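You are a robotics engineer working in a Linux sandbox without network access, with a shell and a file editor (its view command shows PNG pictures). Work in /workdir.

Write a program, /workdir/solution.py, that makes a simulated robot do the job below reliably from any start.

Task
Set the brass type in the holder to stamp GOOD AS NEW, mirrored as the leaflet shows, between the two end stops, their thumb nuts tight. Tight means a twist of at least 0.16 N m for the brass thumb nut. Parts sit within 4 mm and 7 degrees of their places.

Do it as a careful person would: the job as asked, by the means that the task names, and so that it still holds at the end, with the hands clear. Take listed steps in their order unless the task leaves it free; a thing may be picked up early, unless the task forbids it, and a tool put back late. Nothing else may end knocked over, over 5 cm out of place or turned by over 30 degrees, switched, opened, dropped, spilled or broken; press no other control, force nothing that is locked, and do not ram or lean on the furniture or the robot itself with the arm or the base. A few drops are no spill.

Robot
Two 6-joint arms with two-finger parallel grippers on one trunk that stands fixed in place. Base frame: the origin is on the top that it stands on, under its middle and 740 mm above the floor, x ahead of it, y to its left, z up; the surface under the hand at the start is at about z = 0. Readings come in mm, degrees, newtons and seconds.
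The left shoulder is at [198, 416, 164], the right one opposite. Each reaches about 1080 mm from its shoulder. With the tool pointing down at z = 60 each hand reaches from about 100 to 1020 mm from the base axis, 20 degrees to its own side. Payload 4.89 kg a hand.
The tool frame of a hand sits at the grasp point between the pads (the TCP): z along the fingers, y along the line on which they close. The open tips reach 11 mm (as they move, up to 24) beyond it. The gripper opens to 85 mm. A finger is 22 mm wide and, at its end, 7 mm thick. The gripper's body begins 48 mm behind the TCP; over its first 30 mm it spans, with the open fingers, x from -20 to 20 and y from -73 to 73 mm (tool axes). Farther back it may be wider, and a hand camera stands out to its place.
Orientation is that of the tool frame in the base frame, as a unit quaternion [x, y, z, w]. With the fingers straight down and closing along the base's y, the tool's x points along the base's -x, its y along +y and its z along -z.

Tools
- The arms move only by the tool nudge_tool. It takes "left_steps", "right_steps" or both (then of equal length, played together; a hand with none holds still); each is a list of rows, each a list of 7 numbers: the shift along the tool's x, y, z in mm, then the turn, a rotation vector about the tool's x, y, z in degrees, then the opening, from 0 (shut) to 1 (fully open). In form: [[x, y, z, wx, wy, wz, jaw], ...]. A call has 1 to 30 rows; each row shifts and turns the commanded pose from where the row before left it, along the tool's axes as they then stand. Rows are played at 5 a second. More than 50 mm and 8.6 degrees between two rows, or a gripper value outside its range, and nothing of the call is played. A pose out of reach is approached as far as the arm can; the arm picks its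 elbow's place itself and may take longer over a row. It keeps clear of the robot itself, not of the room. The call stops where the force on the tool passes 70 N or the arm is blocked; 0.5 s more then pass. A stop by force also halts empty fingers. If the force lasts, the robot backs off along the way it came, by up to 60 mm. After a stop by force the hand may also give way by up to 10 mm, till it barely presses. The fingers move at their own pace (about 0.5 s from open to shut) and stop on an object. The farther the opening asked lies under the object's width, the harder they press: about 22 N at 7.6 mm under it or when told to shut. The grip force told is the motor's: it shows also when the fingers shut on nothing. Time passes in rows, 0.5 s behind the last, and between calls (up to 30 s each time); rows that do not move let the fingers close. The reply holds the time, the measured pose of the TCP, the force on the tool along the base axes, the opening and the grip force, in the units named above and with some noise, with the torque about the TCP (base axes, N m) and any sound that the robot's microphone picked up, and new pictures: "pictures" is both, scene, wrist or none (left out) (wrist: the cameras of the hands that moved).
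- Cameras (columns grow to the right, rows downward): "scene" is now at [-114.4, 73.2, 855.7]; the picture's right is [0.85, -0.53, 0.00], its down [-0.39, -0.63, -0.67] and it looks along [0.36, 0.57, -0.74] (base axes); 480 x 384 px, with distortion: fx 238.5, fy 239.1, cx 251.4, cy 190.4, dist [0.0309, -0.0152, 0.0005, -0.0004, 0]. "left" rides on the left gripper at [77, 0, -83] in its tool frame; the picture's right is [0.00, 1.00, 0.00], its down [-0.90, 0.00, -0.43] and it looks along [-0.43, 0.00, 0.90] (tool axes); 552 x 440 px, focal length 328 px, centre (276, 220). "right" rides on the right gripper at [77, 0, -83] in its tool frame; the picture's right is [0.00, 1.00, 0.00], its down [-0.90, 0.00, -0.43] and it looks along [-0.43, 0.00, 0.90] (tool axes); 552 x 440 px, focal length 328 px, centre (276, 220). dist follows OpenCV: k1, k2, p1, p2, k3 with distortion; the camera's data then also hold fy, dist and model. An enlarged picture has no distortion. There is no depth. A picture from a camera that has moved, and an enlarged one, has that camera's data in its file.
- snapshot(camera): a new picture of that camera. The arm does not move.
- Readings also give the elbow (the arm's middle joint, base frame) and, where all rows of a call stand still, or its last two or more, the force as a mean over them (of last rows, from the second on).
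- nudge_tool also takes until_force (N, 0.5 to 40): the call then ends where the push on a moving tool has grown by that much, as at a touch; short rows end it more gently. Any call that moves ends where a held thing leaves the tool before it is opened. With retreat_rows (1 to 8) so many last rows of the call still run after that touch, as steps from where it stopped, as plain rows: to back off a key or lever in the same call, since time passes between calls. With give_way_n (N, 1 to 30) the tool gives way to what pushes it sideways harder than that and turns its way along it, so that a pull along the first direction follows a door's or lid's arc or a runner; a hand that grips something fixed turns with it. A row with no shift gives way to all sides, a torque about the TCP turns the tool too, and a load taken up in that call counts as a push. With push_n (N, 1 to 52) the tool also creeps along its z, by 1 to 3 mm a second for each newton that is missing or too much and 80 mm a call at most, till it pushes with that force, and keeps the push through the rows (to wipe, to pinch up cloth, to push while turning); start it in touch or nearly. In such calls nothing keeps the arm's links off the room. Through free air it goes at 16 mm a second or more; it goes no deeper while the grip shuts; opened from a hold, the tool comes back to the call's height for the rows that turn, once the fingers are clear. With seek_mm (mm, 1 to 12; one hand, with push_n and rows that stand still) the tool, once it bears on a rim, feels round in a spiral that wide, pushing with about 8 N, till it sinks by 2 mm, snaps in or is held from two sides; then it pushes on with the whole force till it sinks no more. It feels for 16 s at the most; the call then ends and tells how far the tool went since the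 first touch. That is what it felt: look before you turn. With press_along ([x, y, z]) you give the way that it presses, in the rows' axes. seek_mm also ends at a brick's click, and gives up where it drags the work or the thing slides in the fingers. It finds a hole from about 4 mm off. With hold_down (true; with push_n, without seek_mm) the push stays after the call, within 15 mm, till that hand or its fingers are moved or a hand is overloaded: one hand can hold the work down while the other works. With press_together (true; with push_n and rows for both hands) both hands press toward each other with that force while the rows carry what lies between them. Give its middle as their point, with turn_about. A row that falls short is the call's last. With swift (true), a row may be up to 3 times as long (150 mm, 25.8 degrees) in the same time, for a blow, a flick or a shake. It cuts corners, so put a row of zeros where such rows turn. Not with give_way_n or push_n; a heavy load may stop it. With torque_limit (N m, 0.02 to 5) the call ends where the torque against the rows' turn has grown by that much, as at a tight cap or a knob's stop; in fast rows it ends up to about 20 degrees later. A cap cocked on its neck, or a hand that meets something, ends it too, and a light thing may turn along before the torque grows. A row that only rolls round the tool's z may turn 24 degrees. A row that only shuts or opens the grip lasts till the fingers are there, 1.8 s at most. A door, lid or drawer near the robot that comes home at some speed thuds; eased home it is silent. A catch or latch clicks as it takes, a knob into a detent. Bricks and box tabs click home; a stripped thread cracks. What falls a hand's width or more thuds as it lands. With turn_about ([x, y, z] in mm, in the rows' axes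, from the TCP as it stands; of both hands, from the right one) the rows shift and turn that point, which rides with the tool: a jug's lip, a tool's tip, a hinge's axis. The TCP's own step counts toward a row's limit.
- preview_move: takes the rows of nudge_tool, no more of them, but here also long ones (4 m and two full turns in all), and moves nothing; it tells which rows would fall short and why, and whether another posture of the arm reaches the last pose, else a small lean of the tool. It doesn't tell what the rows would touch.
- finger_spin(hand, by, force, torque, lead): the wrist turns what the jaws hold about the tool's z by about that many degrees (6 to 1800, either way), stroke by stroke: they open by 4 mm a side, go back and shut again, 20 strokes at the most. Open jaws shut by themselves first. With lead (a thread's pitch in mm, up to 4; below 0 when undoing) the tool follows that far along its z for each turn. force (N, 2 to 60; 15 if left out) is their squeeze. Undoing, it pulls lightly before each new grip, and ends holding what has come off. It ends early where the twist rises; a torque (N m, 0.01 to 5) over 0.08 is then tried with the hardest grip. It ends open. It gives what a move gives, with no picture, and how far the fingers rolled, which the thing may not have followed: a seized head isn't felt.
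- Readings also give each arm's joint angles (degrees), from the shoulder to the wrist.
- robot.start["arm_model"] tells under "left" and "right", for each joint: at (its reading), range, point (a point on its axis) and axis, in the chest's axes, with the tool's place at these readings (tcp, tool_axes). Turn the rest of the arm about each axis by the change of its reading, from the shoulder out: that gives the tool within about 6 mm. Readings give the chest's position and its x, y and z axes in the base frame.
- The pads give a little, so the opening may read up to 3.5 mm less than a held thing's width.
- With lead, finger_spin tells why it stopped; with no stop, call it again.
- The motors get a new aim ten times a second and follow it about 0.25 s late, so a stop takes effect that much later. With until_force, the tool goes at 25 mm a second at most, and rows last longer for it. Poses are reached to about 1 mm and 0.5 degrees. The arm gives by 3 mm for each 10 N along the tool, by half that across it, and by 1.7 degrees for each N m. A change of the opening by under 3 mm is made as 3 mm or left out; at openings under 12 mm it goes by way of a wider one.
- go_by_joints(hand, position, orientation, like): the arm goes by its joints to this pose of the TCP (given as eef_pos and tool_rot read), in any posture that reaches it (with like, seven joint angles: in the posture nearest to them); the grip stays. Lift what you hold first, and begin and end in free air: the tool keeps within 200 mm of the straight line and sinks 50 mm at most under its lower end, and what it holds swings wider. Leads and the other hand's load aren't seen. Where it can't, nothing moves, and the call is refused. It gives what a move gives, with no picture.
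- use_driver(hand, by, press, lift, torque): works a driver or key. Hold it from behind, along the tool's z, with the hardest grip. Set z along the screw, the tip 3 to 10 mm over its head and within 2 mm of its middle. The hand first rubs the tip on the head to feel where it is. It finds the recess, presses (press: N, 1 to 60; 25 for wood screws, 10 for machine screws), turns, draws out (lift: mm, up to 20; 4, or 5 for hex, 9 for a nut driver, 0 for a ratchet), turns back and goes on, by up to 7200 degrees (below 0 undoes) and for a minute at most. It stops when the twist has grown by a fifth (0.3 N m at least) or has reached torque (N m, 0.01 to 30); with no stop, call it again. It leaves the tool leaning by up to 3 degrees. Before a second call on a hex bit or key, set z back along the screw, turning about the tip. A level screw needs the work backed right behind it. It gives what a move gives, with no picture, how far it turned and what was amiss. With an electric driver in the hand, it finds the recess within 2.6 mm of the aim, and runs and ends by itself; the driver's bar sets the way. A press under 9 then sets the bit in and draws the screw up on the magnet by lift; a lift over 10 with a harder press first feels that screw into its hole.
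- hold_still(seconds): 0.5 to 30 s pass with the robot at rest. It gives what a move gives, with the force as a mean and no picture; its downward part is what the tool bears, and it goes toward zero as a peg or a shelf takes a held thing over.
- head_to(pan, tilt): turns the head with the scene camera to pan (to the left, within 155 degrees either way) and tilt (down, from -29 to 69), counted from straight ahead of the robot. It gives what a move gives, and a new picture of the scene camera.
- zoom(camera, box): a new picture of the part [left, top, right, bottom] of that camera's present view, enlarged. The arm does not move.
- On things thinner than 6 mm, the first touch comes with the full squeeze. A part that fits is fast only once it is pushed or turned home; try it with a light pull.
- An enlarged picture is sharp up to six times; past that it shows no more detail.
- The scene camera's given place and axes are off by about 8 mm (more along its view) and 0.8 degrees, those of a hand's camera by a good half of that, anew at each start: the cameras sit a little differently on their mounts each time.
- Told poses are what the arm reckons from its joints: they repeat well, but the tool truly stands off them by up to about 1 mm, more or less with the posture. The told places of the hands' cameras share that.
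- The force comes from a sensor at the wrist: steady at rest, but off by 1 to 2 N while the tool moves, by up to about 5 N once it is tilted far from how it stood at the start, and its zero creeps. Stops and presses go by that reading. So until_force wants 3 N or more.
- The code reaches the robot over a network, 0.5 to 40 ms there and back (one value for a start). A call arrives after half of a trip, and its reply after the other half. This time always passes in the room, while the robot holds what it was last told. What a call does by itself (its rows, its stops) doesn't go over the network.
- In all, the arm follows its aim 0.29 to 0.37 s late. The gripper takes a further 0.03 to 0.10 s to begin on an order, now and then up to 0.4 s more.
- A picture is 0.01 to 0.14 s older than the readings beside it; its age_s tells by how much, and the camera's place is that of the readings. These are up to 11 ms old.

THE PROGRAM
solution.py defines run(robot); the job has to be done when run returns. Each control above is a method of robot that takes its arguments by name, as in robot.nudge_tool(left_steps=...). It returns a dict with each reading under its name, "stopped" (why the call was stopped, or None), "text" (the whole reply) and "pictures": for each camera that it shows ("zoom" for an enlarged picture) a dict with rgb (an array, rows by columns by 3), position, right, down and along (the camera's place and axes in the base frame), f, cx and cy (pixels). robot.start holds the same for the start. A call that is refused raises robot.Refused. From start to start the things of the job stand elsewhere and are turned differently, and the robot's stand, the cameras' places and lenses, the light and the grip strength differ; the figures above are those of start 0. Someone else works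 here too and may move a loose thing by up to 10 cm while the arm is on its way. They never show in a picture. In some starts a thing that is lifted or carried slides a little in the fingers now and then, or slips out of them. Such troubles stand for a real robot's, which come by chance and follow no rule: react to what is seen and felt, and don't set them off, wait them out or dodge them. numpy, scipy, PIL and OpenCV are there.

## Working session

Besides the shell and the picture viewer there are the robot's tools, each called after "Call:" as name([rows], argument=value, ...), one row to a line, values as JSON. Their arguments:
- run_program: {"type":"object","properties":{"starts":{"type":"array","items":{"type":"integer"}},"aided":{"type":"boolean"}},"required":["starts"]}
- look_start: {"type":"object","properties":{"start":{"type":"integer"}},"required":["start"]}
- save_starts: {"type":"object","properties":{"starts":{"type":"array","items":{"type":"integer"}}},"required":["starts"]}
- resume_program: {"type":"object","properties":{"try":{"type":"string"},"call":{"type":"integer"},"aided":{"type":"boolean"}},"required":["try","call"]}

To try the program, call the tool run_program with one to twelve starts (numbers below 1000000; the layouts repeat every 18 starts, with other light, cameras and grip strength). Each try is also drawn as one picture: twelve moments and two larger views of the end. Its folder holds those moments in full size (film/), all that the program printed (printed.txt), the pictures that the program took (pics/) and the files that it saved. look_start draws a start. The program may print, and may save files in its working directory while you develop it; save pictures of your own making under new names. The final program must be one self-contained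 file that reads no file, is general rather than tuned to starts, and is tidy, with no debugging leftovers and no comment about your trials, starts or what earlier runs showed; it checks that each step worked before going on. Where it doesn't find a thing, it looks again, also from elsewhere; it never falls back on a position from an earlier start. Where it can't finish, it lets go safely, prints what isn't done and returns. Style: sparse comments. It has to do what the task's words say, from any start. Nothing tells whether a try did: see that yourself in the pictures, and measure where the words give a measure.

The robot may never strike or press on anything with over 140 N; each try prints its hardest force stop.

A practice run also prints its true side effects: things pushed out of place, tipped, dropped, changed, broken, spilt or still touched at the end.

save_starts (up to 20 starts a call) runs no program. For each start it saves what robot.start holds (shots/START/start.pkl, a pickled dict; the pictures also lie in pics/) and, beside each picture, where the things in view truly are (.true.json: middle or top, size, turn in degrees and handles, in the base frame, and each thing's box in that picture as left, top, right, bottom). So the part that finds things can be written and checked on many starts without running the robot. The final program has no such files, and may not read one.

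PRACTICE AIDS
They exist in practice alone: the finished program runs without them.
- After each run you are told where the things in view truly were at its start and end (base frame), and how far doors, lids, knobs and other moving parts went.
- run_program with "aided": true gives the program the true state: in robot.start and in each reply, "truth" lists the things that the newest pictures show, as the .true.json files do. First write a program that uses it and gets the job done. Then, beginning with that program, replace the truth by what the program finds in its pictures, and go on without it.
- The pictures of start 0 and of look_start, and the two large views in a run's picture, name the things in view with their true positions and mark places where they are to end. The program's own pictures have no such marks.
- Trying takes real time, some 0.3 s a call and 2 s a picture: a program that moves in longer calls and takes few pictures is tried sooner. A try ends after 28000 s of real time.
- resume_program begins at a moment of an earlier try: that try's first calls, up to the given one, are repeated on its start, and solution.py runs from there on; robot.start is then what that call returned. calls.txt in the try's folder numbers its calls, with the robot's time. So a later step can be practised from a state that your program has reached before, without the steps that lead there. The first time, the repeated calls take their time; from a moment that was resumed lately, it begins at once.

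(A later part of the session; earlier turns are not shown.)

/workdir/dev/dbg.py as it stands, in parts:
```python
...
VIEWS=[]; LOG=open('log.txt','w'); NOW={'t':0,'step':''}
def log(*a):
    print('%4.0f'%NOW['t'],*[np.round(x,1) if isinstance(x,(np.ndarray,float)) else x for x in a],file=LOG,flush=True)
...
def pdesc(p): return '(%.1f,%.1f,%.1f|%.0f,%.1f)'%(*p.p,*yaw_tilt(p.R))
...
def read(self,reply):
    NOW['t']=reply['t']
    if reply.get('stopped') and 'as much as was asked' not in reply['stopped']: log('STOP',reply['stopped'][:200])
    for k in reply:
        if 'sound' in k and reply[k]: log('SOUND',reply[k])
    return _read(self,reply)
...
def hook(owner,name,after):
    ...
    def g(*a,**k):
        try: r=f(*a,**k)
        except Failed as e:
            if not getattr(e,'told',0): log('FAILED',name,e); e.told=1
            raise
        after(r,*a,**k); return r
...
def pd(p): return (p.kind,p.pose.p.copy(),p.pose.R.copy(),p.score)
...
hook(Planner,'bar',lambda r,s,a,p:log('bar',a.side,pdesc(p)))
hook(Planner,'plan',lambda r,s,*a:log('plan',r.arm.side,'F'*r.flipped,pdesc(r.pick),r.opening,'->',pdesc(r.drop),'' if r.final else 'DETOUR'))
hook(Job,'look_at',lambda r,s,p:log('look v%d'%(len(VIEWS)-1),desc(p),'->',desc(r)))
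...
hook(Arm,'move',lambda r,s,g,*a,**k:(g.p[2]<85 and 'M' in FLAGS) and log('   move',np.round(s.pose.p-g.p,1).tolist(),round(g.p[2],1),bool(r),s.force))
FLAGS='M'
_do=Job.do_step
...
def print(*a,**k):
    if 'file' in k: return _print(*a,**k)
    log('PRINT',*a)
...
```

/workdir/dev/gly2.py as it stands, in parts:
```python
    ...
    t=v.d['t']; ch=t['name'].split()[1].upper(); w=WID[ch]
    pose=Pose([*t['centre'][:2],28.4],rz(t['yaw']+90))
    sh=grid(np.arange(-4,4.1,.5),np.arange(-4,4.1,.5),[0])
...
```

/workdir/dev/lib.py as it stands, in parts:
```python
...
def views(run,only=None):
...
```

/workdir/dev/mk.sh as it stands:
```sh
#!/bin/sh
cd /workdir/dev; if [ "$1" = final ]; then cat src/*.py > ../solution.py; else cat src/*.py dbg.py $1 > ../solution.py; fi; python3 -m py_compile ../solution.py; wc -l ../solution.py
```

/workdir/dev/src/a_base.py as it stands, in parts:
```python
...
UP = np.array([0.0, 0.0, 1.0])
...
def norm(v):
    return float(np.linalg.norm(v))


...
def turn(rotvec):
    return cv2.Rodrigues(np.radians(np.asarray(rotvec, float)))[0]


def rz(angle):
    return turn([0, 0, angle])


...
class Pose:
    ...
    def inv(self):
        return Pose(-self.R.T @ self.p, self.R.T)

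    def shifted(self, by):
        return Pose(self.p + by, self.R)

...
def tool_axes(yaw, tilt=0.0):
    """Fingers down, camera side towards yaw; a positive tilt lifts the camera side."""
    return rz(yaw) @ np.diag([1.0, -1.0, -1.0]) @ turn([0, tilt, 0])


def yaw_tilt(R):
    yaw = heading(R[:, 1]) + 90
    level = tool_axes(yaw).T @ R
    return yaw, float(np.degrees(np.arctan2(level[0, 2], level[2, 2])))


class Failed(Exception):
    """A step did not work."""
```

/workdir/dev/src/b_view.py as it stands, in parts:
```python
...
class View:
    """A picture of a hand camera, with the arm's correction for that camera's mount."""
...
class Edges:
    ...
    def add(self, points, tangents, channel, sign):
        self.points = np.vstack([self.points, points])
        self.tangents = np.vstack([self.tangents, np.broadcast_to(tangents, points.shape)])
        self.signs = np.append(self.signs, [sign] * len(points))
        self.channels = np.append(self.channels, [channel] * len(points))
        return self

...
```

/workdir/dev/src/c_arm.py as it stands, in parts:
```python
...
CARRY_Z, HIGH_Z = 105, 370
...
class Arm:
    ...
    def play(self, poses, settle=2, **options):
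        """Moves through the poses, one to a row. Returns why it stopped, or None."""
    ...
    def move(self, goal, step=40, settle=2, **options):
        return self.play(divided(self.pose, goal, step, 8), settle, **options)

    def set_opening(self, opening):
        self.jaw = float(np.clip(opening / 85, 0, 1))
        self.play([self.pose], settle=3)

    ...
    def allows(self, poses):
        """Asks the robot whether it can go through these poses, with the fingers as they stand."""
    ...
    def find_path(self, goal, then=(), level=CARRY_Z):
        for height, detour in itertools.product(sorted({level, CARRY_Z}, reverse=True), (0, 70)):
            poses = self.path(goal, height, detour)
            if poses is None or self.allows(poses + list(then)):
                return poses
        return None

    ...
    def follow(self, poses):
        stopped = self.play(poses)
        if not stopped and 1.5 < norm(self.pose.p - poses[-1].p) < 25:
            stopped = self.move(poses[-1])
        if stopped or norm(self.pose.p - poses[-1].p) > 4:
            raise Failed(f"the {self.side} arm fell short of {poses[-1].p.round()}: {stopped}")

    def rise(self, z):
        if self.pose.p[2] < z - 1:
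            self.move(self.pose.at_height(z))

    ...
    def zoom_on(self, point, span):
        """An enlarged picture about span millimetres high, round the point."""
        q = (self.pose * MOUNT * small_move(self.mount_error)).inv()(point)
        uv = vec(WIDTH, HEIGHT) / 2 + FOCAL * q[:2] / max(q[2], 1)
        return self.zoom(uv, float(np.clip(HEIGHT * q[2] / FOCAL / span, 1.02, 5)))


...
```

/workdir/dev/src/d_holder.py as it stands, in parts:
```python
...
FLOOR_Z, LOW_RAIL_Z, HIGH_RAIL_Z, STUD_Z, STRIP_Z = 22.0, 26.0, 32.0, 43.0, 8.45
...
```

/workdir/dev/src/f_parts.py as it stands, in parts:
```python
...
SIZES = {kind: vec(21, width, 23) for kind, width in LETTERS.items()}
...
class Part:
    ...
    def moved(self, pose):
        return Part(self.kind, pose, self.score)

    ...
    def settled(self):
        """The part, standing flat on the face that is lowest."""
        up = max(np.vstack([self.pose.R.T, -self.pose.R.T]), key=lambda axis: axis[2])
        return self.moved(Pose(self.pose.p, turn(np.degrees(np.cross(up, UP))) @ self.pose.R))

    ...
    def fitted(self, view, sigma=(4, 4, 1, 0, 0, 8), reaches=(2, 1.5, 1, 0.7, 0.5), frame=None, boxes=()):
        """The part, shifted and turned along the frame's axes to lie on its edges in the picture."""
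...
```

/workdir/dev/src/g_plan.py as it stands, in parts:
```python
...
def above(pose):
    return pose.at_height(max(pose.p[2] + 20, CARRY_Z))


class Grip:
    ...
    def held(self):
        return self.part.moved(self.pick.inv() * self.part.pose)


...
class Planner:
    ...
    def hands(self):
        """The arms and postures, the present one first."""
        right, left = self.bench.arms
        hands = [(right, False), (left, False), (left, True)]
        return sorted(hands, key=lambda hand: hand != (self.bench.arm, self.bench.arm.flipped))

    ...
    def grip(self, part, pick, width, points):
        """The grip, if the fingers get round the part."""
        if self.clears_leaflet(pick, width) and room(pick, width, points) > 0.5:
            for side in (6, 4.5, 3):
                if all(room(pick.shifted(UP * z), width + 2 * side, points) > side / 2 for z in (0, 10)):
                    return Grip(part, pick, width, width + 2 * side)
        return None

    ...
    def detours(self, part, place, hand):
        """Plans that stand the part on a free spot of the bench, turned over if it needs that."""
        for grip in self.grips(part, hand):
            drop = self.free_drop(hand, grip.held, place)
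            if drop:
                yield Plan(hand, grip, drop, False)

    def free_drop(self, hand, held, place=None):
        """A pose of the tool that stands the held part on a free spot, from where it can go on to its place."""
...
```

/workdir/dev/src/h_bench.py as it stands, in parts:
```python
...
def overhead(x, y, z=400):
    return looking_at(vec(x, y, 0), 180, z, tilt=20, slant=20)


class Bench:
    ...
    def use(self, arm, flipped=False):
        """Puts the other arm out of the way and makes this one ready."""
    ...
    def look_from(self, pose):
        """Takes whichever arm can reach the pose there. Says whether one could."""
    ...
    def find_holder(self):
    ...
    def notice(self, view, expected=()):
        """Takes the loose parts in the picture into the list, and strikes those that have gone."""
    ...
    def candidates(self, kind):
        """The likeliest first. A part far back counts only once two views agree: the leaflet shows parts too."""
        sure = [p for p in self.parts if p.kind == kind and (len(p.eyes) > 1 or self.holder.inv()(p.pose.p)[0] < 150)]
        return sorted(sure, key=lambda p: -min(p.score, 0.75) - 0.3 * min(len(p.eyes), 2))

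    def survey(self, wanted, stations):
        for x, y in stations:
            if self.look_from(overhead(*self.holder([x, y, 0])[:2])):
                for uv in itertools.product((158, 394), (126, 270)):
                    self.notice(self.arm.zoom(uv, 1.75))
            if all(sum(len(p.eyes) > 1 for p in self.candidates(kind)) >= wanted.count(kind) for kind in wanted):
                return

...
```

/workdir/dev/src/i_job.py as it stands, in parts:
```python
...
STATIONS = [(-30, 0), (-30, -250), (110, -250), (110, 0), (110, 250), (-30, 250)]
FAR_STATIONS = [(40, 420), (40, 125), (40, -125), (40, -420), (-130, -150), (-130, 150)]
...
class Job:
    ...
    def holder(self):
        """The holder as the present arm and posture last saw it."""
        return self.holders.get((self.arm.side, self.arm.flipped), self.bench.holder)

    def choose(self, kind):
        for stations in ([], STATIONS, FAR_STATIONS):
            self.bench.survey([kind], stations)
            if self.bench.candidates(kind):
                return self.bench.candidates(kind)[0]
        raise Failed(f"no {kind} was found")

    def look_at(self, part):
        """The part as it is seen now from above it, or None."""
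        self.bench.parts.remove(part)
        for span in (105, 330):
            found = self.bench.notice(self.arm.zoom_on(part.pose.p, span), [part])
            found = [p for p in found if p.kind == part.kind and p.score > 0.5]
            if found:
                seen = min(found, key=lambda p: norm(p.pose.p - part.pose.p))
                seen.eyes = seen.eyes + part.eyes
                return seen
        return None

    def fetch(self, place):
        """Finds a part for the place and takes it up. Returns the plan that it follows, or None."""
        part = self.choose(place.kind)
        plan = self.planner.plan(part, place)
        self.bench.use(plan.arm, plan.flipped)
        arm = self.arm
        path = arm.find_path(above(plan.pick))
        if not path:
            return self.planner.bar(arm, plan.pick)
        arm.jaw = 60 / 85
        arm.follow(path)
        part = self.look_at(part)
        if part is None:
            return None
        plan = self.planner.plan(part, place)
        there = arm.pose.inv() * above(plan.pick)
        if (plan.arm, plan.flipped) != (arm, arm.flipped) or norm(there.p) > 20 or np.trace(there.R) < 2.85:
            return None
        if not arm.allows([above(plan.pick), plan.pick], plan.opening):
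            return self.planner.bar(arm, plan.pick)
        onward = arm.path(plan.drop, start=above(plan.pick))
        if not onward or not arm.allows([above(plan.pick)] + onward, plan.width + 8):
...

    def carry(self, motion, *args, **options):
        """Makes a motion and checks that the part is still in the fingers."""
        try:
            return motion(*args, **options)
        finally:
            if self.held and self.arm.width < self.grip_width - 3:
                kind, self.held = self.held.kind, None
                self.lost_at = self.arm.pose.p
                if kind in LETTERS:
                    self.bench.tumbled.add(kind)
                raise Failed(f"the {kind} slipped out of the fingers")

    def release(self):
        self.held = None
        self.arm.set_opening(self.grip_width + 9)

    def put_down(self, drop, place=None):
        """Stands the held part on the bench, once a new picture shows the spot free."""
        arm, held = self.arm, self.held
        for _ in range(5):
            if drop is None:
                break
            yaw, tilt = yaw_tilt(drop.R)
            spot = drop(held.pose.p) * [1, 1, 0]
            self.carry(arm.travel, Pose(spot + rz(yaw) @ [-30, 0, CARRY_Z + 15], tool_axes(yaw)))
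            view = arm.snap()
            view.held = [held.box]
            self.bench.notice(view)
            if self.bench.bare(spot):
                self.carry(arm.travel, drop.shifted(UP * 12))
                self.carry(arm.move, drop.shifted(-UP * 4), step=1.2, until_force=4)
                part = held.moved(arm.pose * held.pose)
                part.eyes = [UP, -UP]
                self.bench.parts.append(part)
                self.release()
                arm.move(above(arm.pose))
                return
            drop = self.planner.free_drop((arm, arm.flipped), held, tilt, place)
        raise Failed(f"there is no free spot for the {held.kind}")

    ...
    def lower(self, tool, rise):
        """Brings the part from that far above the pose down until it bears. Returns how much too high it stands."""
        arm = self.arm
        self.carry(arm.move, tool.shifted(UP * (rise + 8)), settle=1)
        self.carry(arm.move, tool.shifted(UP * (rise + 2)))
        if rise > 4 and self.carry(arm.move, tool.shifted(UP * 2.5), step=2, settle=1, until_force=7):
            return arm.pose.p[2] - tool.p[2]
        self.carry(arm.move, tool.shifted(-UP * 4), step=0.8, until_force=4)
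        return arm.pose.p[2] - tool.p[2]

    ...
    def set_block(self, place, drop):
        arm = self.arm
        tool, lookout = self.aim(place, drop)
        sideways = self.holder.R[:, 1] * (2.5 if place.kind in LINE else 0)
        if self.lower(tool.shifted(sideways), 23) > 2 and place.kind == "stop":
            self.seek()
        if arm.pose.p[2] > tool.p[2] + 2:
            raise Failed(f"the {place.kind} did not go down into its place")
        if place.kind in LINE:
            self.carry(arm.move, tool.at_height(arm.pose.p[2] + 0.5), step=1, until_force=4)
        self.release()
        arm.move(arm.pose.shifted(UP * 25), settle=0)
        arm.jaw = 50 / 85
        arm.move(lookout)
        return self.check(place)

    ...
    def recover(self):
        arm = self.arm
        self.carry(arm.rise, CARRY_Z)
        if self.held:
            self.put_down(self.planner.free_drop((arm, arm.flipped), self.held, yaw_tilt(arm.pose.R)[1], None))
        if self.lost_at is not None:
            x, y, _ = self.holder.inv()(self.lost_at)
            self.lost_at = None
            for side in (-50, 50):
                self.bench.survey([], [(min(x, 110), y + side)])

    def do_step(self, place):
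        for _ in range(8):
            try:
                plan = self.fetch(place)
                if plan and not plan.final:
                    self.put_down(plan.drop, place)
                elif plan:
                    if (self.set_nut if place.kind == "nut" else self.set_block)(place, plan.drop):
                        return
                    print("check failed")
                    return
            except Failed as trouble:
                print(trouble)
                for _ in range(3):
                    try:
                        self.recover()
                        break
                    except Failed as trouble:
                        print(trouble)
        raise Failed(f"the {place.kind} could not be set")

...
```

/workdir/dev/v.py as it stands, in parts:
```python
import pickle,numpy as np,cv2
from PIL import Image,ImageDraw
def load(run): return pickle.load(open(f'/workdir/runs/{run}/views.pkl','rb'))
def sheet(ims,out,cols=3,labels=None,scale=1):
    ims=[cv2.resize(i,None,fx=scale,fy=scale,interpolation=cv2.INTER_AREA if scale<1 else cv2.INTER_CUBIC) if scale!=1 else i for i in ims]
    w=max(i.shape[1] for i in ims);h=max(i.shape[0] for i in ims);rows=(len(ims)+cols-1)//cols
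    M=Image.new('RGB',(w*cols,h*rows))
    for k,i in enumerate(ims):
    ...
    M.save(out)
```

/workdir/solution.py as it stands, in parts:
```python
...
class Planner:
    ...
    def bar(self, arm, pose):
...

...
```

```bash
cd /workdir/dev; python3 - <<'E'
def sub(f,a,b):
    s=open(f).read(); assert a in s,(f,a); open(f,'w').write(s.replace(a,b,1))
f='src/i_job.py'
s=open(f).read()
a=s.index('    def choose(self'); b=s.index('    def carry(self')
s=s[:a]+'''    def choose(self, kind):
        """The parts of that kind that are surest."""
        for stations in ([], STATIONS, FAR_STATIONS):
            self.bench.survey([kind], stations)
            parts = self.bench.candidates(kind)
            if parts:
                return parts[:1] + [p for p in parts[1:2] if len(p.eyes) > 1 and p.score > 0.6]
        raise Failed(f"no {kind} was found")

    def look_at(self, part):
        """The part as it is seen now from above it, or None."""
        self.bench.parts.remove(part)
        for span in (105, 330):
            found = self.bench.notice(self.arm.zoom_on(part.pose.p, span), [part])
            found = [p for p in found if p.kind == part.kind and p.score > 0.5]
            if found:
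                seen = min(found, key=lambda p: norm(p.pose.p - part.pose.p))
                seen.eyes = seen.eyes + part.eyes
                return seen
        return None

    def way_to(self, plan):
        """The path to above the part, if the robot allows the whole plan."""
        arm, pick = self.arm, plan.grip.pick
        if abs(arm.width - plan.grip.opening) > 4:
            arm.set_opening(plan.grip.opening)
        path = arm.find_path(above(pick), then=[pick])
        onward = path and arm.path(plan.drop, start=above(pick))
        if onward and arm.allows(path + onward):
            return path
        self.planner.bar(arm, plan.drop if path else pick)
        return None

    def fetch(self, place):
        """Finds a part for the place and takes it up. Returns the plan that it follows, or None."""
        plan, part = self.planner.plan(self.choose(place.kind), place)
        self.bench.use(plan.arm, plan.flipped)
        arm, path = self.arm, self.way_to(plan)
        if not path:
            return None
        arm.follow(path)
        part = self.look_at(part)
        if part is None:
            return None
        plan, part = self.planner.plan([part], place)
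        there = arm.pose.inv() * above(plan.grip.pick)
        if (plan.arm, plan.flipped) != (arm, arm.flipped) or norm(there.p) > 20 or np.trace(there.R) < 2.6:
            return None
        if not self.way_to(plan):
            return None
        self.take(plan.grip)
        self.bench.parts.remove(part)
        self.carry(arm.move, above(arm.pose))
        return plan

    def take(self, grip):
        arm, part, pick = self.arm, grip.part, grip.pick
        arm.jaw = grip.opening / 85
        arm.move(pick.shifted(UP * (part.height + 6)))
        seen = part.fitted(arm.zoom_on(part.pose.p, 60), (2, 2, 0.6, 0, 0, 3))
        if seen.score < 0.3:
            raise Failed(f"the {part.kind} has been moved")
        shift = (seen.pose.p - part.pose.p) * [1, 1, 0]
        pick = pick.shifted(shift)
        if norm(shift) > 1:
            arm.move(pick.shifted(UP * (part.height + 3)), settle=1)
        touched = arm.move(pick, step=5, until_force=6)
        if not touched and norm(arm.pose.p - pick.p) > 1.3:
            touched = arm.move(pick, until_force=6)
        if touched or norm(arm.pose.p - pick.p) > 1.8:
            self.planner.bar(arm, pick)
            raise Failed(f"the fingers do not get round the {part.kind}")
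        arm.set_opening(0)
        if not grip.width - 4 < arm.width < grip.width + 1.5:
            arm.set_opening(grip.opening)
            raise Failed(f"the grip on the {part.kind} is wrong")
        self.held = part.moved(Pose(arm.pose.inv()(part.pose.p + shift) * [1, 0, 1], grip.held.pose.R))
        self.grip_width = arm.width

'''+s[b:]
s=s.replace("drop = self.planner.free_drop((arm, arm.flipped), held, tilt, place)","drop = self.planner.free_drop((arm, arm.flipped), held, place)")
s=s.replace("self.held, yaw_tilt(arm.pose.R)[1], None))","self.held))")
s=s.replace("yaw, tilt = yaw_tilt(drop.R)","yaw = yaw_tilt(drop.R)[0]")
s=s.replace("part = held.moved(arm.pose * held.pose)\n","part = held.moved(arm.pose * held.pose).settled()\n")
s=s.replace('''        arm.jaw = 50 / 85
        arm.move(lookout)''','''        arm.jaw = 33 / 85
        arm.move(lookout)''')
s=s.replace("until_force=7","until_force=12")
s=s.replace("for _ in range(8):\n            try:\n                plan","for _ in range(30):\n            try:\n                plan")
open(f,'w').write(s)
f='dbg.py'
sub(f,"hook(Planner,'plan',lambda r,s,*a:log('plan',r.arm.side,'F'*r.flipped,pdesc(r.pick),r.opening,'->',pdesc(r.drop),'' if r.final else 'DETOUR'))",
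"hook(Planner,'plan',lambda r,s,*a:log('plan',r[0].arm.side,'F'*r[0].flipped,pdesc(r[0].grip.pick),r[0].grip.opening,'->',pdesc(r[0].drop),'' if r[0].final else 'DETOUR'))")
sub(f,"FLAGS='M'","FLAGS=''")
E
cat > x3.py <<'E'

def _run(robot):
    job=Job(robot); b=job.bench
    for a in b.arms: a.rise(HIGH_Z)
    b.find_holder(); b.survey([p.kind for p in job.steps],STATIONS)
    rng=np.random.default_rng(int(abs(b.holder.p[1])*100))
    for i in (0,2,3,4,5):
        job.do_step(job.steps[i]); b.placed.append(job.steps[i])
    for kind in ('S','E','L','M','I','W','space','nut','stop'):
      try:
        NOW['step']='drop'+kind
        place=Part(kind,Pose([0,-10,FLOOR_Z+SIZES[kind][2]/2])); plan=None
        if not b.candidates(kind): continue
        for _ in range(4):
            plan=job.fetch(place)
            if plan: break
        if not plan: continue
        arm=job.arm
        goal=Pose(b.holder([rng.uniform(-25,25),rng.uniform(-140,60),CARRY_Z]),plan.drop.R)
        if kind in 'LI': goal=Pose(arm.pose.p+[*rng.uniform(-60,60,2),0],arm.pose.R)
        path=arm.find_path(goal)
        if not path: path=[arm.pose]
        if len(path)>20: arm.play(path[:-15]); path=path[-15:]
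        rows=arm.rows(path+[path[-1]]*3); k=max(len(path)-rng.integers(0,3),0)
        for r in rows[k:]: r[6]=0.5
        arm.jaw=0.5; arm.read(robot.nudge_tool(**{arm.side+'_steps':rows})); job.held=None
        log('dropped',kind,arm.pose.p); lost=arm.pose.p
        b.look_from(overhead(*lost[:2],300))
        def shot(f):
            r=f(); return r
        r=robot.snapshot(camera=arm.side); NOW['truth']=r.get('truth'); View(r['pictures'][arm.side],arm); VIEWS[-1].update(tag='over',holder=(job.holder.p,job.holder.R),parts=[pd(p) for p in b.parts],lost=lost)
        name={'space':'space','nut':'thumb nut','stop':'end stop'}.get(kind,'letter %s '%kind.lower())
        T=[t for t in r['truth'] if name in t['name']] if isinstance(r['truth'],list) else []
        if not T: log('no truth',str(r.get('truth'))[:300]); continue
        t=min(T,key=lambda t:norm(np.array(t['middle'])[:2]-lost[:2])); log(t); p=np.array(t['middle'],float)
        VIEWS[-1].update(p=p)
        for yaw in (270,180,90,0):
            pose=Pose([*(p[:2]+(rz(yaw)@[35,0,0])[:2]),CARRY_Z+10],tool_axes(yaw))
            path=job.arm.find_path(pose)
            if path:
                job.arm.jaw=1; job.arm.follow(path); job.arm.zoom_on(p,100); VIEWS[-1].update(tag='round',holder=(job.holder.p,job.holder.R),p=p)
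      except Failed as e:
        log('fail',e); job.arm.rise(CARRY_Z)
        if job.held: job.release()
E
./mk.sh x3.py; python3 - <<'E'
import json
d=json.load(open('/workdir/shots/0/pics/000_right.true.json')) if __import__('os').path.exists('/workdir/shots/0/pics/000_right.true.json') else None
print(str(d)[:500])
E
ls /workdir/shots/0 /workdir/shots/0/pics
```

```text
1765 ../solution.py
{'time_s': 0.0, 'things': [{'name': 'letter g type', 'centre': [169.0, 789.0, 20.0], 'size': [19.0, 21.0, 23.0], 'yaw': -104.0, 'tilt': 0, 'foot_top_z': [8.0, 31.0]}, {'name': 'letter o type', 'centre': [246.0, 329.0, 20.0], 'size': [20.0, 21.0, 23.0], 'yaw': -95.0, 'tilt': 0, 'foot_top_z': [8.0, 31.0]}, {'name': 'letter o type', 'centre': [210.0, 873.0, 20.0], 'size': [20.0, 21.0, 23.0], 'yaw': -77.0, 'tilt': 0, 'foot_top_z': [8.0, 31.0]}, {'name': 'letter d type', 'centre': [314.0, 387.0, 20.0
/workdir/shots/0:
pics
start.pkl

/workdir/shots/0/pics:
000_left.json
000_left.png
000_left.true.json
000_right.json
000_right.png
000_right.true.json
000_scene.json
000_scene.png
000_scene.true.json
```

```bash
cd /workdir/dev; python3 - <<'E'
s=open('x3.py').read()
s=s.replace("t['middle']","t['centre']").replace("T=[t for t in r['truth'] if name in t['name']] if isinstance(r['truth'],list) else []",
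"TT=r.get('truth') or []\n        if isinstance(TT,dict): TT=TT.get('things') or next(iter(TT.values()))\n        if isinstance(TT,dict): TT=TT.get('things',[])\n        T=[t for t in TT if name in t['name']]")
open('x3.py','w').write(s)
E
./mk.sh x3.py; cat > t11.py <<'E'
from lib import *
import time
class R: pass
r=R(); r.start=pickle.load(open('/workdir/shots/11/start.pkl','rb'))
job=Job(r); b=job.bench; b.holder=Pose([259,100,0]); b.bare=lambda s:True
for kind,Rm,z in (('A',turn([0,90,0]),10.5),('S',turn([90,0,0]),7),('W',turn([180,0,0]),11.5),('stop',turn([0,90,0]),10.5),('nut',turn([90,0,0]),11.65),('space',turn([90,0,0]),6),('G',turn([30,20,0]),16),('E',np.eye(3),11.5)):
    p=Part(kind,Pose([350,50,z],rz(20)@Rm)); b.parts=[p]; t=time.time()
    place=next(s for s in job.steps if s.kind==kind)
    try:
        pl=next(job.planner.detours(p,place,job.planner.hands()[0])); g=pl.grip
        print(kind,g.pick.p.round(1),np.round(yaw_tilt(g.pick.R)),g.width,'held',g.held.pose.p.round(1),'->',pl.drop.p.round(1),np.round(yaw_tilt(pl.drop.R)),p.turns_to_go,p.moved(pl.drop*g.held.pose).turns_to_go,round(time.time()-t,1))
    except StopIteration: print(kind,'none',time.time()-t)
E
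python3 t11.py
```

```text
1768 ../solution.py
A [350.   50.   36.4] [200.   0.] 17.0 held [ 0.   0.  25.9] -> [339.  100.   36.4] [270.   0.] 1 1 0.4
S [353.5  40.4  29. ] [-70. -25.] 21.0 held [ 0.  -0.  24.3] -> [364.  122.   21.8] [270.  65.] 1 0 0.5
W [346.5  59.7  38.4] [110. -25.] 21.0 held [ 2.  -0.  28.8] -> [364.  126.9  22.4] [270.  65.] 2 1 0.6
stop [336.1  44.9  23.4] [200. -25.] 50.0 held [-8.   0.  17.9] -> [364.  137.9  20.3] [270.  65.] 1 0 0.4
nut [344.5  65.2  27.4] [110. -25.] 23.3 held [-8.  -0.  21.2] -> [364.  115.8  21.7] [270.  65.] 1 0 1.0
space [345.7  61.9  28.5] [110. -25.] 21.0 held [-2.   0.  25.8] -> [364.  122.5  22.2] [270.  65.] 1 0 0.6
G [359.3  52.2  43.2] [115.   0.] 21.0 held [ 2.   0.  28.8] -> [339.   86.8  37.2] [270. -31.] 0 0 0.2
E [350.   50.   37.3] [110.   0.] 21.0 held [ 0.   0.  25.8] -> [339.  100.   37.3] [270.   0.] 0 0 0.2
```

Call:
run_program(starts=[1,7,9,12,13], aided=true)

```text
start 1: the program ran to its end; ended at 488 s after 434 calls; force stops 0; side effects: none; picture: runs/014_start1/film.png
truly, at the start (base frame, mm): letter g type middle [321.0, 410.0, 20.0], turned -78.0 degrees; letter o type middle [193.0, -152.0, 20.0], turned -84.0 degrees; letter d type middle [260.0, -105.0, 20.0], turned -66.0 degrees; blank type space middle [154.0, 228.0, 10.0], turned 149.0 degrees; letter s type middle [301.0, -140.0, 20.0], turned -84.0 degrees; blank type space middle [131.0, 123.0, 10.0], turned -108.0 degrees; letter e type middle [247.0, -146.0, 20.0], turned -84.0 degrees; black end stop middle [453.0, -13.0, 6.0], turned 9.0 degrees; black end stop middle [401.0, 225.0, 6.0], turned 116.0 degrees; brass thumb nut middle [448.0, 104.0, 6.0], turned -82.0 degrees; brass thumb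 nut middle [391.0, 74.0, 6.0], turned 97.0 degrees; leaflet middle [607.0, 228.0, 133.0], turned -93.0 degrees; letter l type middle [348.0, -80.0, 20.0], turned -84.0 degrees; dark heel lift middle [369.0, -244.0, 5.0], turned -80.0 degrees; black rubber heel tip middle [459.0, -329.0, 5.0], turned -90.0 degrees; pale heel lift middle [369.0, -329.0, 5.0], turned -88.0 degrees
truly, at the end (base frame, mm): letter g type middle [309.0, 65.0, 34.0], turned -90.0 degrees; letter o type middle [309.0, 84.0, 34.0], turned -90.0 degrees; letter o type middle [309.0, 105.0, 34.0], turned 88.0 degrees; letter d type middle [309.0, 124.0, 34.0], turned -90.0 degrees; blank type space middle [154.0, 228.0, 10.0], turned 149.0 degrees; letter a type middle [257.0, 452.0, 20.0], turned -78.0 degrees; letter s type middle [294.0, -20.0, 12.0], turned -89.0 degrees; blank type space middle [164.0, -10.0, 11.0], turned -91.0 degrees; letter n type middle [282.0, 406.0, 20.0], turned -82.0 degrees; letter e type middle [233.0, 36.0, 11.0], turned 4.0 degrees; letter w type middle [445.0, 110.0, 12.0], turned 90.0 degrees; black end stop middle [309.0, 30.0, 28.0], turned -90.0 degrees; black end stop middle [360.0, 179.0, 8.0], turned 87.0 degrees; brass thumb nut middle [467.0, 101.0, 6.0], turned -89.0 degrees; brass thumb nut middle [324.0, 173.0, 38.0], turned -111.0 degrees; leaflet middle [607.0, 228.0, 133.0], turned -93.0 degrees

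start 7: the program ran to its end; ended at 657 s after 506 calls; force stops 0; side effects: none; picture: runs/014_start7/film.png
truly, at the start (base frame, mm): letter o type middle [156.0, -157.0, 20.0], turned -91.0 degrees; letter d type middle [223.0, -86.0, 20.0], turned -36.0 degrees; letter s type middle [272.0, -149.0, 20.0], turned 0.0 degrees; blank type space middle [405.0, 69.0, 10.0], turned 170.0 degrees; letter n type middle [226.0, 379.0, 20.0], turned -87.0 degrees; letter e type middle [210.0, -157.0, 20.0], turned -91.0 degrees; black end stop middle [431.0, 4.0, 6.0], turned -113.0 degrees; black end stop middle [382.0, 273.0, 6.0], turned 76.0 degrees; brass thumb nut middle [418.0, 143.0, 6.0], turned 155.0 degrees; brass thumb nut middle [412.0, 208.0, 6.0], turned -65.0 degrees; brown leather sample middle [339.0, 787.0, 19.0], turned -90.0 degrees; black leather sample middle [322.0, 705.0, 19.0], turned -90.0 degrees; leaflet middle [568.0, 138.0, 133.0], turned -92.0 degrees; grey leather sample middle [175.0, 787.0, 19.0], turned -90.0 degrees; letter l type middle [319.0, -105.0, 20.0], turned -91.0 degrees; sample board middle [254.0, 705.0, 8.0], turned -90.0 degrees
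truly, at the end (base frame, mm): letter g type middle [309.0, 64.0, 34.0], turned -90.0 degrees; letter o type middle [309.0, 104.0, 34.0], turned -90.0 degrees; letter o type middle [309.0, 84.0, 34.0], turned 90.0 degrees; letter d type middle [309.0, 123.0, 34.0], turned -90.0 degrees; blank type space middle [436.0, 16.0, 10.0], turned 135.0 degrees; letter a type middle [223.0, 433.0, 20.0], turned -87.0 degrees; letter s type middle [262.0, -45.0, 11.0], turned 176.0 degrees; blank type space middle [408.0, 65.0, 10.0], turned 161.0 degrees; letter n type middle [226.0, 379.0, 20.0], turned -87.0 degrees; letter e type middle [310.0, -55.0, 14.0], turned 5.0 degrees; letter w type middle [106.0, 96.0, 12.0], turned 23.0 degrees; black end stop middle [309.0, 30.0, 28.0], turned -90.0 degrees; black end stop middle [445.0, 115.0, 6.0], turned 19.0 degrees; brass thumb nut middle [418.0, 143.0, 6.0], turned 155.0 degrees; brass thumb nut middle [259.0, 52.0, 6.0], turned 50.0 degrees; letter m type middle [365.0, 57.0, 11.0], turned 13.0 degrees

start 9: the program ran to its end; ended at 676 s after 527 calls; force stops 0; side effects: none; picture: runs/014_start9/film.png
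truly, at the start (base frame, mm): letter o type middle [254.0, -122.0, 20.0], turned 5.0 degrees; letter d type middle [313.0, -87.0, 20.0], turned -90.0 degrees; blank type space middle [236.0, 311.0, 10.0], turned 1.0 degrees; letter s type middle [367.0, -141.0, 20.0], turned -90.0 degrees; blank type space middle [373.0, 156.0, 10.0], turned -31.0 degrees; letter e type middle [313.0, -141.0, 20.0], turned -90.0 degrees; black end stop middle [452.0, 75.0, 6.0], turned -76.0 degrees; black end stop middle [434.0, 251.0, 6.0], turned 77.0 degrees; brass thumb nut middle [396.0, 70.0, 6.0], turned -66.0 degrees; brass thumb nut middle [436.0, 160.0, 6.0], turned -118.0 degrees; brown leather sample middle [339.0, 787.0, 19.0], turned -90.0 degrees; black leather sample middle [322.0, 705.0, 19.0], turned -90.0 degrees; leaflet middle [597.0, 131.0, 133.0], turned -89.0 degrees; grey leather sample middle [175.0, 787.0, 19.0], turned -90.0 degrees; sample board middle [254.0, 705.0, 8.0], turned -90.0 degrees; letter l type middle [421.0, -86.0, 20.0], turned -90.0 degrees
truly, at the end (base frame, mm): letter g type middle [309.0, 64.0, 34.0], turned -90.0 degrees; letter o type middle [309.0, 104.0, 34.0], turned -90.0 degrees; letter o type middle [309.0, 84.0, 34.0], turned -90.0 degrees; letter d type middle [309.0, 124.0, 34.0], turned -90.0 degrees; blank type space middle [236.0, 311.0, 10.0], turned 1.0 degrees; letter a type middle [197.0, 465.0, 20.0], turned -81.0 degrees; letter s type middle [154.0, 209.0, 7.0], turned 119.0 degrees; blank type space middle [473.0, 107.0, 6.0], turned -78.0 degrees; letter n type middle [205.0, 412.0, 20.0], turned -81.0 degrees; letter w type middle [242.0, 455.0, 20.0], turned 113.0 degrees; black end stop middle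 [309.0, 30.0, 28.0], turned -90.0 degrees; black end stop middle [307.0, 181.0, 37.0], turned -99.0 degrees; brass thumb nut middle [396.0, 70.0, 6.0], turned -66.0 degrees; brass thumb nut middle [313.0, 154.0, 34.0], turned -78.0 degrees; letter m type middle [275.0, 79.0, 20.0], turned -87.0 degrees; leaflet middle [598.0, 131.0, 133.0], turned -89.0 degrees

start 12: the program ran to its end; ended at 544 s after 452 calls; force stops 0; side effects: none; picture: runs/014_start12/film.png
truly, at the start (base frame, mm): letter g type middle [298.0, 370.0, 20.0], turned -82.0 degrees; letter o type middle [249.0, -176.0, 20.0], turned -83.0 degrees; letter o type middle [344.0, 431.0, 20.0], turned -82.0 degrees; letter d type middle [296.0, -116.0, 20.0], turned -83.0 degrees; blank type space middle [282.0, 292.0, 10.0], turned 155.0 degrees; letter a type middle [220.0, 411.0, 20.0], turned 88.0 degrees; letter s type middle [356.0, -164.0, 20.0], turned -83.0 degrees; blank type space middle [337.0, -252.0, 10.0], turned 143.0 degrees; letter n type middle [244.0, 363.0, 20.0], turned -82.0 degrees; letter e type middle [286.0, -156.0, 20.0], turned -178.0 degrees; letter w type middle [290.0, 423.0, 20.0], turned -82.0 degrees; black end stop middle [420.0, 4.0, 6.0], turned 1.0 degrees; black end stop middle [395.0, 219.0, 6.0], turned -177.0 degrees; brass thumb nut middle [423.0, 103.0, 6.0], turned -83.0 degrees; brass thumb nut middle [388.0, 150.0, 6.0], turned 100.0 degrees; leaflet middle [590.0, 92.0, 133.0], turned -95.0 degrees
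truly, at the end (base frame, mm): letter g type middle [309.0, 14.0, 34.0], turned -90.0 degrees; letter o type middle [309.0, 34.0, 34.0], turned -90.0 degrees; letter o type middle [309.0, 54.0, 34.0], turned 90.0 degrees; letter d type middle [309.0, 73.0, 34.0], turned -90.0 degrees; blank type space middle [282.0, 292.0, 10.0], turned 155.0 degrees; letter a type middle [220.0, 411.0, 20.0], turned 88.0 degrees; letter s type middle [160.0, 114.0, 12.0], turned -90.0 degrees; blank type space middle [337.0, -252.0, 10.0], turned 143.0 degrees; letter n type middle [244.0, 363.0, 20.0], turned -82.0 degrees; letter e type middle [440.0, 5.0, 8.0], turned 129.0 degrees; letter w type middle [308.0, 135.0, 36.0], turned 94.0 degrees; black end stop middle [309.0, -20.0, 28.0], turned -90.0 degrees; black end stop middle [377.0, 64.0, 6.0], turned -66.0 degrees; brass thumb nut middle [423.0, 103.0, 6.0], turned -83.0 degrees; brass thumb nut middle [380.0, 95.0, 11.0], turned 138.0 degrees; leaflet middle [590.0, 92.0, 133.0], turned -95.0 degrees

start 13: the program ran to its end; ended at 600 s after 464 calls; force stops 0; side effects: none; picture: runs/014_start13/film.png
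truly, at the start (base frame, mm): letter g type middle [268.0, 343.0, 20.0], turned -1.0 degrees; letter o type middle [224.0, -176.0, 20.0], turned -99.0 degrees; letter o type middle [303.0, 394.0, 20.0], turned 29.0 degrees; letter d type middle [287.0, -131.0, 20.0], turned -99.0 degrees; blank type space middle [350.0, 264.0, 10.0], turned 138.0 degrees; letter a type middle [197.0, 399.0, 20.0], turned -84.0 degrees; letter s type middle [331.0, -193.0, 20.0], turned -99.0 degrees; letter n type middle [221.0, 342.0, 20.0], turned -93.0 degrees; letter e type middle [278.0, -184.0, 20.0], turned -99.0 degrees; letter w type middle [251.0, 405.0, 20.0], turned -84.0 degrees; black end stop middle [341.0, 8.0, 6.0], turned 176.0 degrees; black end stop middle [422.0, 172.0, 6.0], turned -176.0 degrees; brass thumb nut middle [331.0, 171.0, 6.0], turned -68.0 degrees; brass thumb nut middle [369.0, 91.0, 6.0], turned -8.0 degrees; leaflet middle [576.0, 69.0, 133.0], turned -88.0 degrees; letter i type middle [311.0, 357.0, 20.0], turned -84.0 degrees
truly, at the end (base frame, mm): letter g type middle [259.0, 15.0, 34.0], turned -91.0 degrees; letter o type middle [259.0, 35.0, 34.0], turned -89.0 degrees; letter o type middle [259.0, 55.0, 34.0], turned 91.0 degrees; letter d type middle [259.0, 75.0, 34.0], turned -89.0 degrees; blank type space middle [350.0, 264.0, 10.0], turned 138.0 degrees; letter a type middle [197.0, 399.0, 20.0], turned -84.0 degrees; letter s type middle [300.0, -65.0, 12.0], turned -102.0 degrees; letter n type middle [221.0, 342.0, 20.0], turned -93.0 degrees; letter e type middle [363.0, -47.0, 12.0], turned -32.0 degrees; letter w type middle [260.0, 182.0, 37.0], turned -90.0 degrees; black end stop middle [259.0, -21.0, 28.0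], turned -90.0 degrees; black end stop middle [354.0, -14.0, 6.0], turned 153.0 degrees; brass thumb nut middle [331.0, 171.0, 6.0], turned -68.0 degrees; brass thumb nut middle [382.0, 93.0, 6.0], turned 48.0 degrees; letter m type middle [433.0, -16.0, 11.0], turned 124.0 degrees; type board middle [309.0, -162.0, 6.0], turned -99.0 degrees
```

```bash
cd /workdir/runs; grep -hE "dropped|name|no truth|fail |FAILED|bar|check" 014_start*/log.txt | sed -E "s/'size': \[[^]]*\], //; s/'box.*//; s/'name': //" | cut -c1-130 | grep -vE "check v[0-9]+ True" | head -120; cd ../dev; cat > t12.py <<'E'
from lib import *
import sys
ims=[];lab=[]
for r in ('014_start1/','014_start7','014_start9','014_start12','014_start13'):
    V=views(r.rstrip('/') if r[-1]!='/' else '014_start1/../014_start1',['round']); seen=set()
    for v in V:
        if v.d['step'] in seen: continue
        seen.add(v.d['step']); ims.append(v.raw[40:400,76:476]); lab.append('%s %d %s'%(r[9:],v.n,v.d['step'][4:]))
sheet(ims,'m1.png',8,lab,0.48)
E
python3 t12.py
```

```text
 221 dropped S [286.8  80.5 104.8]
 225 {'letter s type', 'centre': [294.0, -20.0, 12.0], 'yaw': -89.0, 'tilt': 0, 'foot_top_z': [0.0, 23.0]}
 254 dropped E [297.6 121.3 105.2]
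 258 {'letter e type', 'centre': [233.0, 36.0, 11.0], 'yaw': 4.0, 'tilt': 90, 'foot_top_z': [0.0, 21.0]}
 286 dropped L [361.5 -98.2 105.4]
 290 {'letter l type', 'centre': [346.0, -91.0, 20.0], 'yaw': -83.0, 'tilt': 0, 'foot_top_z': [8.0, 31.0]}
 316 fail the M slipped out of the fingers
 329 dropped I [400.3 418.  104.8]
 333 {'letter i type', 'centre': [374.0, 421.0, 20.0], 'yaw': -78.0, 'tilt': 0, 'foot_top_z': [8.0, 31.0]}
 384 dropped W [327.  109.4 105. ]
 388 {'letter w type', 'centre': [445.0, 110.0, 12.0], 'yaw': 90.0, 'tilt': 90, 'foot_top_z': [0.0, 24.0]}
 417 dropped space [300.4  99.2 105.1]
 421 {'blank type space', 'centre': [164.0, -10.0, 11.0], 'yaw': -91.0, 'tilt': 90, 'foot_top_z': [0.0, 21.0]}
 458 dropped nut [301.5 193.2 104.5]
 462 {'brass thumb nut', 'centre': [324.0, 173.0, 38.0], 'yaw': -111.0, 'tilt': 0, 'foot_top_z': [32.0, 43.0]}
 488 fail the stop slipped out of the fingers
 221 dropped S [286.7 122.7 103.9]
 225 {'letter s type', 'centre': [160.0, 114.0, 12.0], 'yaw': -90.0, 'tilt': 180, 'foot_top_z': [0.0, 23.0]}
 259 dropped E [323.1  -8.9 104.8]
 263 {'letter e type', 'centre': [440.0, 5.0, 8.0], 'yaw': 129.0, 'tilt': 90, 'foot_top_z': [0.0, 15.0]}
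 291 dropped L [ 429.6 -160.4  105.2]
 295 {'letter l type', 'centre': [430.0, -159.0, 20.0], 'yaw': -80.0, 'tilt': 0, 'foot_top_z': [8.0, 31.0]}
 324 dropped M [297.4 137.1 105.6]
 328 {'letter m type', 'centre': [239.0, 19.0, 12.0], 'yaw': 57.0, 'tilt': 180, 'foot_top_z': [0.0, 23.0]}
 357 dropped I [368.4 401.5 105. ]
 361 {'letter i type', 'centre': [351.0, 377.0, 20.0], 'yaw': -86.0, 'tilt': 0, 'foot_top_z': [8.0, 31.0]}
 388 bar left (290.8,424.5,44.3|97,0.0)
 388 bar left (290.8,424.5,44.3|-83,0.0)
 421 dropped W [308.4  81.4 105. ]
 425 {'letter w type', 'centre': [308.0, 135.0, 36.0], 'yaw': 94.0, 'tilt': 132, 'foot_top_z': [21.0, 52.0]}
 467 dropped nut [318.6  80.9 104.7]
 471 {'brass thumb nut', 'centre': [374.0, 94.0, 11.0], 'yaw': 87.0, 'tilt': 90, 'foot_top_z': [-3.0, 26.0]}
 515 dropped stop [317.5  86.2 105.1]
 519 {'black end stop', 'centre': [377.0, 64.0, 6.0], 'yaw': -66.0, 'tilt': 180, 'foot_top_z': [0.0, 11.0]}
 247 dropped S [281.7  33.9 104.8]
 252 {'letter s type', 'centre': [300.0, -65.0, 12.0], 'yaw': -102.0, 'tilt': 0, 'foot_top_z': [0.0, 23.0]}
 292 dropped E [284.6 -31.2 105.1]
 296 {'letter e type', 'centre': [363.0, -47.0, 12.0], 'yaw': -35.0, 'tilt': 0, 'foot_top_z': [0.0, 23.0]}
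 337 dropped L [ 357.8 -154.1  105. ]
 341 {'letter l type', 'centre': [393.0, -149.0, 20.0], 'yaw': -99.0, 'tilt': 0, 'foot_top_z': [8.0, 31.0]}
 381 dropped M [261.9 -13.2 104.9]
 385 {'letter m type', 'centre': [433.0, -16.0, 11.0], 'yaw': 124.0, 'tilt': 90, 'foot_top_z': [0.0, 22.0]}
 436 dropped I [298.2 342.5 105.4]
 440 {'letter i type', 'centre': [311.0, 357.0, 20.0], 'yaw': -86.0, 'tilt': 0, 'foot_top_z': [8.0, 31.0]}
 481 dropped W [260.3  98.8 105.3]
 485 {'letter w type', 'centre': [260.0, 182.0, 37.0], 'yaw': -90.0, 'tilt': 56, 'foot_top_z': [22.0, 52.0]}
 528 bar left (211.3,-277.8,36.3|50,0.0)
 528 bar left (202.9,-287.8,36.3|230,0.0)
 528 bar left (211.3,-277.8,36.3|230,0.0)
 528 bar left (202.9,-287.8,36.3|50,0.0)
 542 dropped nut [280.   67.7 104.6]
 546 {'brass thumb nut', 'centre': [382.0, 93.0, 6.0], 'yaw': 48.0, 'tilt': 180, 'foot_top_z': [0.0, 11.0]}
 582 dropped stop [278.9   4.  104.5]
 586 {'black end stop', 'centre': [259.0, -21.0, 28.0], 'yaw': -90.0, 'tilt': 0, 'foot_top_z': [22.0, 33.0]}
 242 dropped S [291.6  22.1 105.1]
 246 {'letter s type', 'centre': [262.0, -45.0, 11.0], 'yaw': 176.0, 'tilt': 90, 'foot_top_z': [0.0, 21.0]}
 286 dropped E [310.   15.1 105.5]
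 290 {'letter e type', 'centre': [310.0, -55.0, 14.0], 'yaw': 5.0, 'tilt': 116, 'foot_top_z': [-1.0, 28.0]}
 328 dropped L [ 350.4 -124.7  105.4]
 332 {'letter l type', 'centre': [353.0, -127.0, 24.0], 'yaw': -87.0, 'tilt': 0, 'foot_top_z': [12.0, 35.0]}
 371 dropped M [330.  103.3 105.9]
 375 {'letter m type', 'centre': [365.0, 57.0, 11.0], 'yaw': 13.0, 'tilt': 90, 'foot_top_z': [0.0, 21.0]}
 413 dropped I [358.  412.7 105.1]
 433 {'letter i type', 'centre': [337.0, 390.0, 20.0], 'yaw': -91.0, 'tilt': 0, 'foot_top_z': [8.0, 31.0]}
 491 dropped W [298.1  80.6 102.9]
 495 {'letter w type', 'centre': [106.0, 96.0, 12.0], 'yaw': 23.0, 'tilt': 0, 'foot_top_z': [0.0, 23.0]}
 534 dropped space [329.   40.6 105.1]
 538 {'blank type space', 'centre': [405.0, 69.0, 10.0], 'yaw': 170.0, 'tilt': 0, 'foot_top_z': [0.0, 19.0]}
 583 dropped nut [303.4  42.7 104.9]
 587 {'brass thumb nut', 'centre': [259.0, 52.0, 6.0], 'yaw': 50.0, 'tilt': 180, 'foot_top_z': [0.0, 11.0]}
 628 dropped stop [327.8  68.4 104.9]
 632 {'black end stop', 'centre': [309.0, 30.0, 28.0], 'yaw': -90.0, 'tilt': 0, 'foot_top_z': [22.0, 33.0]}
 157 FAILED take the O has been moved
 304 dropped S [293.9 181.1 103.8]
 308 {'letter s type', 'centre': [294.0, 175.0, 44.0], 'yaw': -91.0, 'tilt': 0, 'foot_top_z': [32.0, 55.0]}
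 347 dropped E [332.9  98.5 104.7]
 351 {'letter e type', 'centre': [476.0, 79.0, 8.0], 'yaw': -29.0, 'tilt': 90, 'foot_top_z': [0.0, 15.0]}
 389 dropped L [ 361.6 -109.2  105.3]
 393 {'letter l type', 'centre': [386.0, -98.0, 20.0], 'yaw': -89.0, 'tilt': 0, 'foot_top_z': [8.0, 31.0]}
 432 dropped M [298.6 164.4 105. ]
 436 {'letter m type', 'centre': [275.0, 79.0, 20.0], 'yaw': -87.0, 'tilt': 0, 'foot_top_z': [8.0, 31.0]}
 475 dropped I [304.7 444.  105.2]
 494 {'letter i type', 'centre': [312.0, 431.0, 20.0], 'yaw': -81.0, 'tilt': 0, 'foot_top_z': [8.0, 31.0]}
 539 bar right (241.9,454.4,44.3|113,0.0)
 539 bar right (241.9,454.4,44.3|-67,0.0)
 539 bar right (241.7,454.9,47.2|23,-0.0)
 539 bar right (243.6,455.7,47.2|203,-0.0)
 553 dropped space [322.1 104.8 105. ]
 557 {'blank type space', 'centre': [473.0, 107.0, 6.0], 'yaw': -78.0, 'tilt': 90, 'foot_top_z': [0.0, 12.0]}
 599 dropped nut [288.5 155.8 105.5]
 603 {'brass thumb nut', 'centre': [322.0, 157.0, 38.0], 'yaw': -68.0, 'tilt': 0, 'foot_top_z': [32.0, 43.0]}
 648 dropped stop [318.4 178.9 105.7]
 652 {'black end stop', 'centre': [307.0, 181.0, 37.0], 'yaw': -99.0, 'tilt': 49, 'foot_top_z': [22.0, 51.0]}
```

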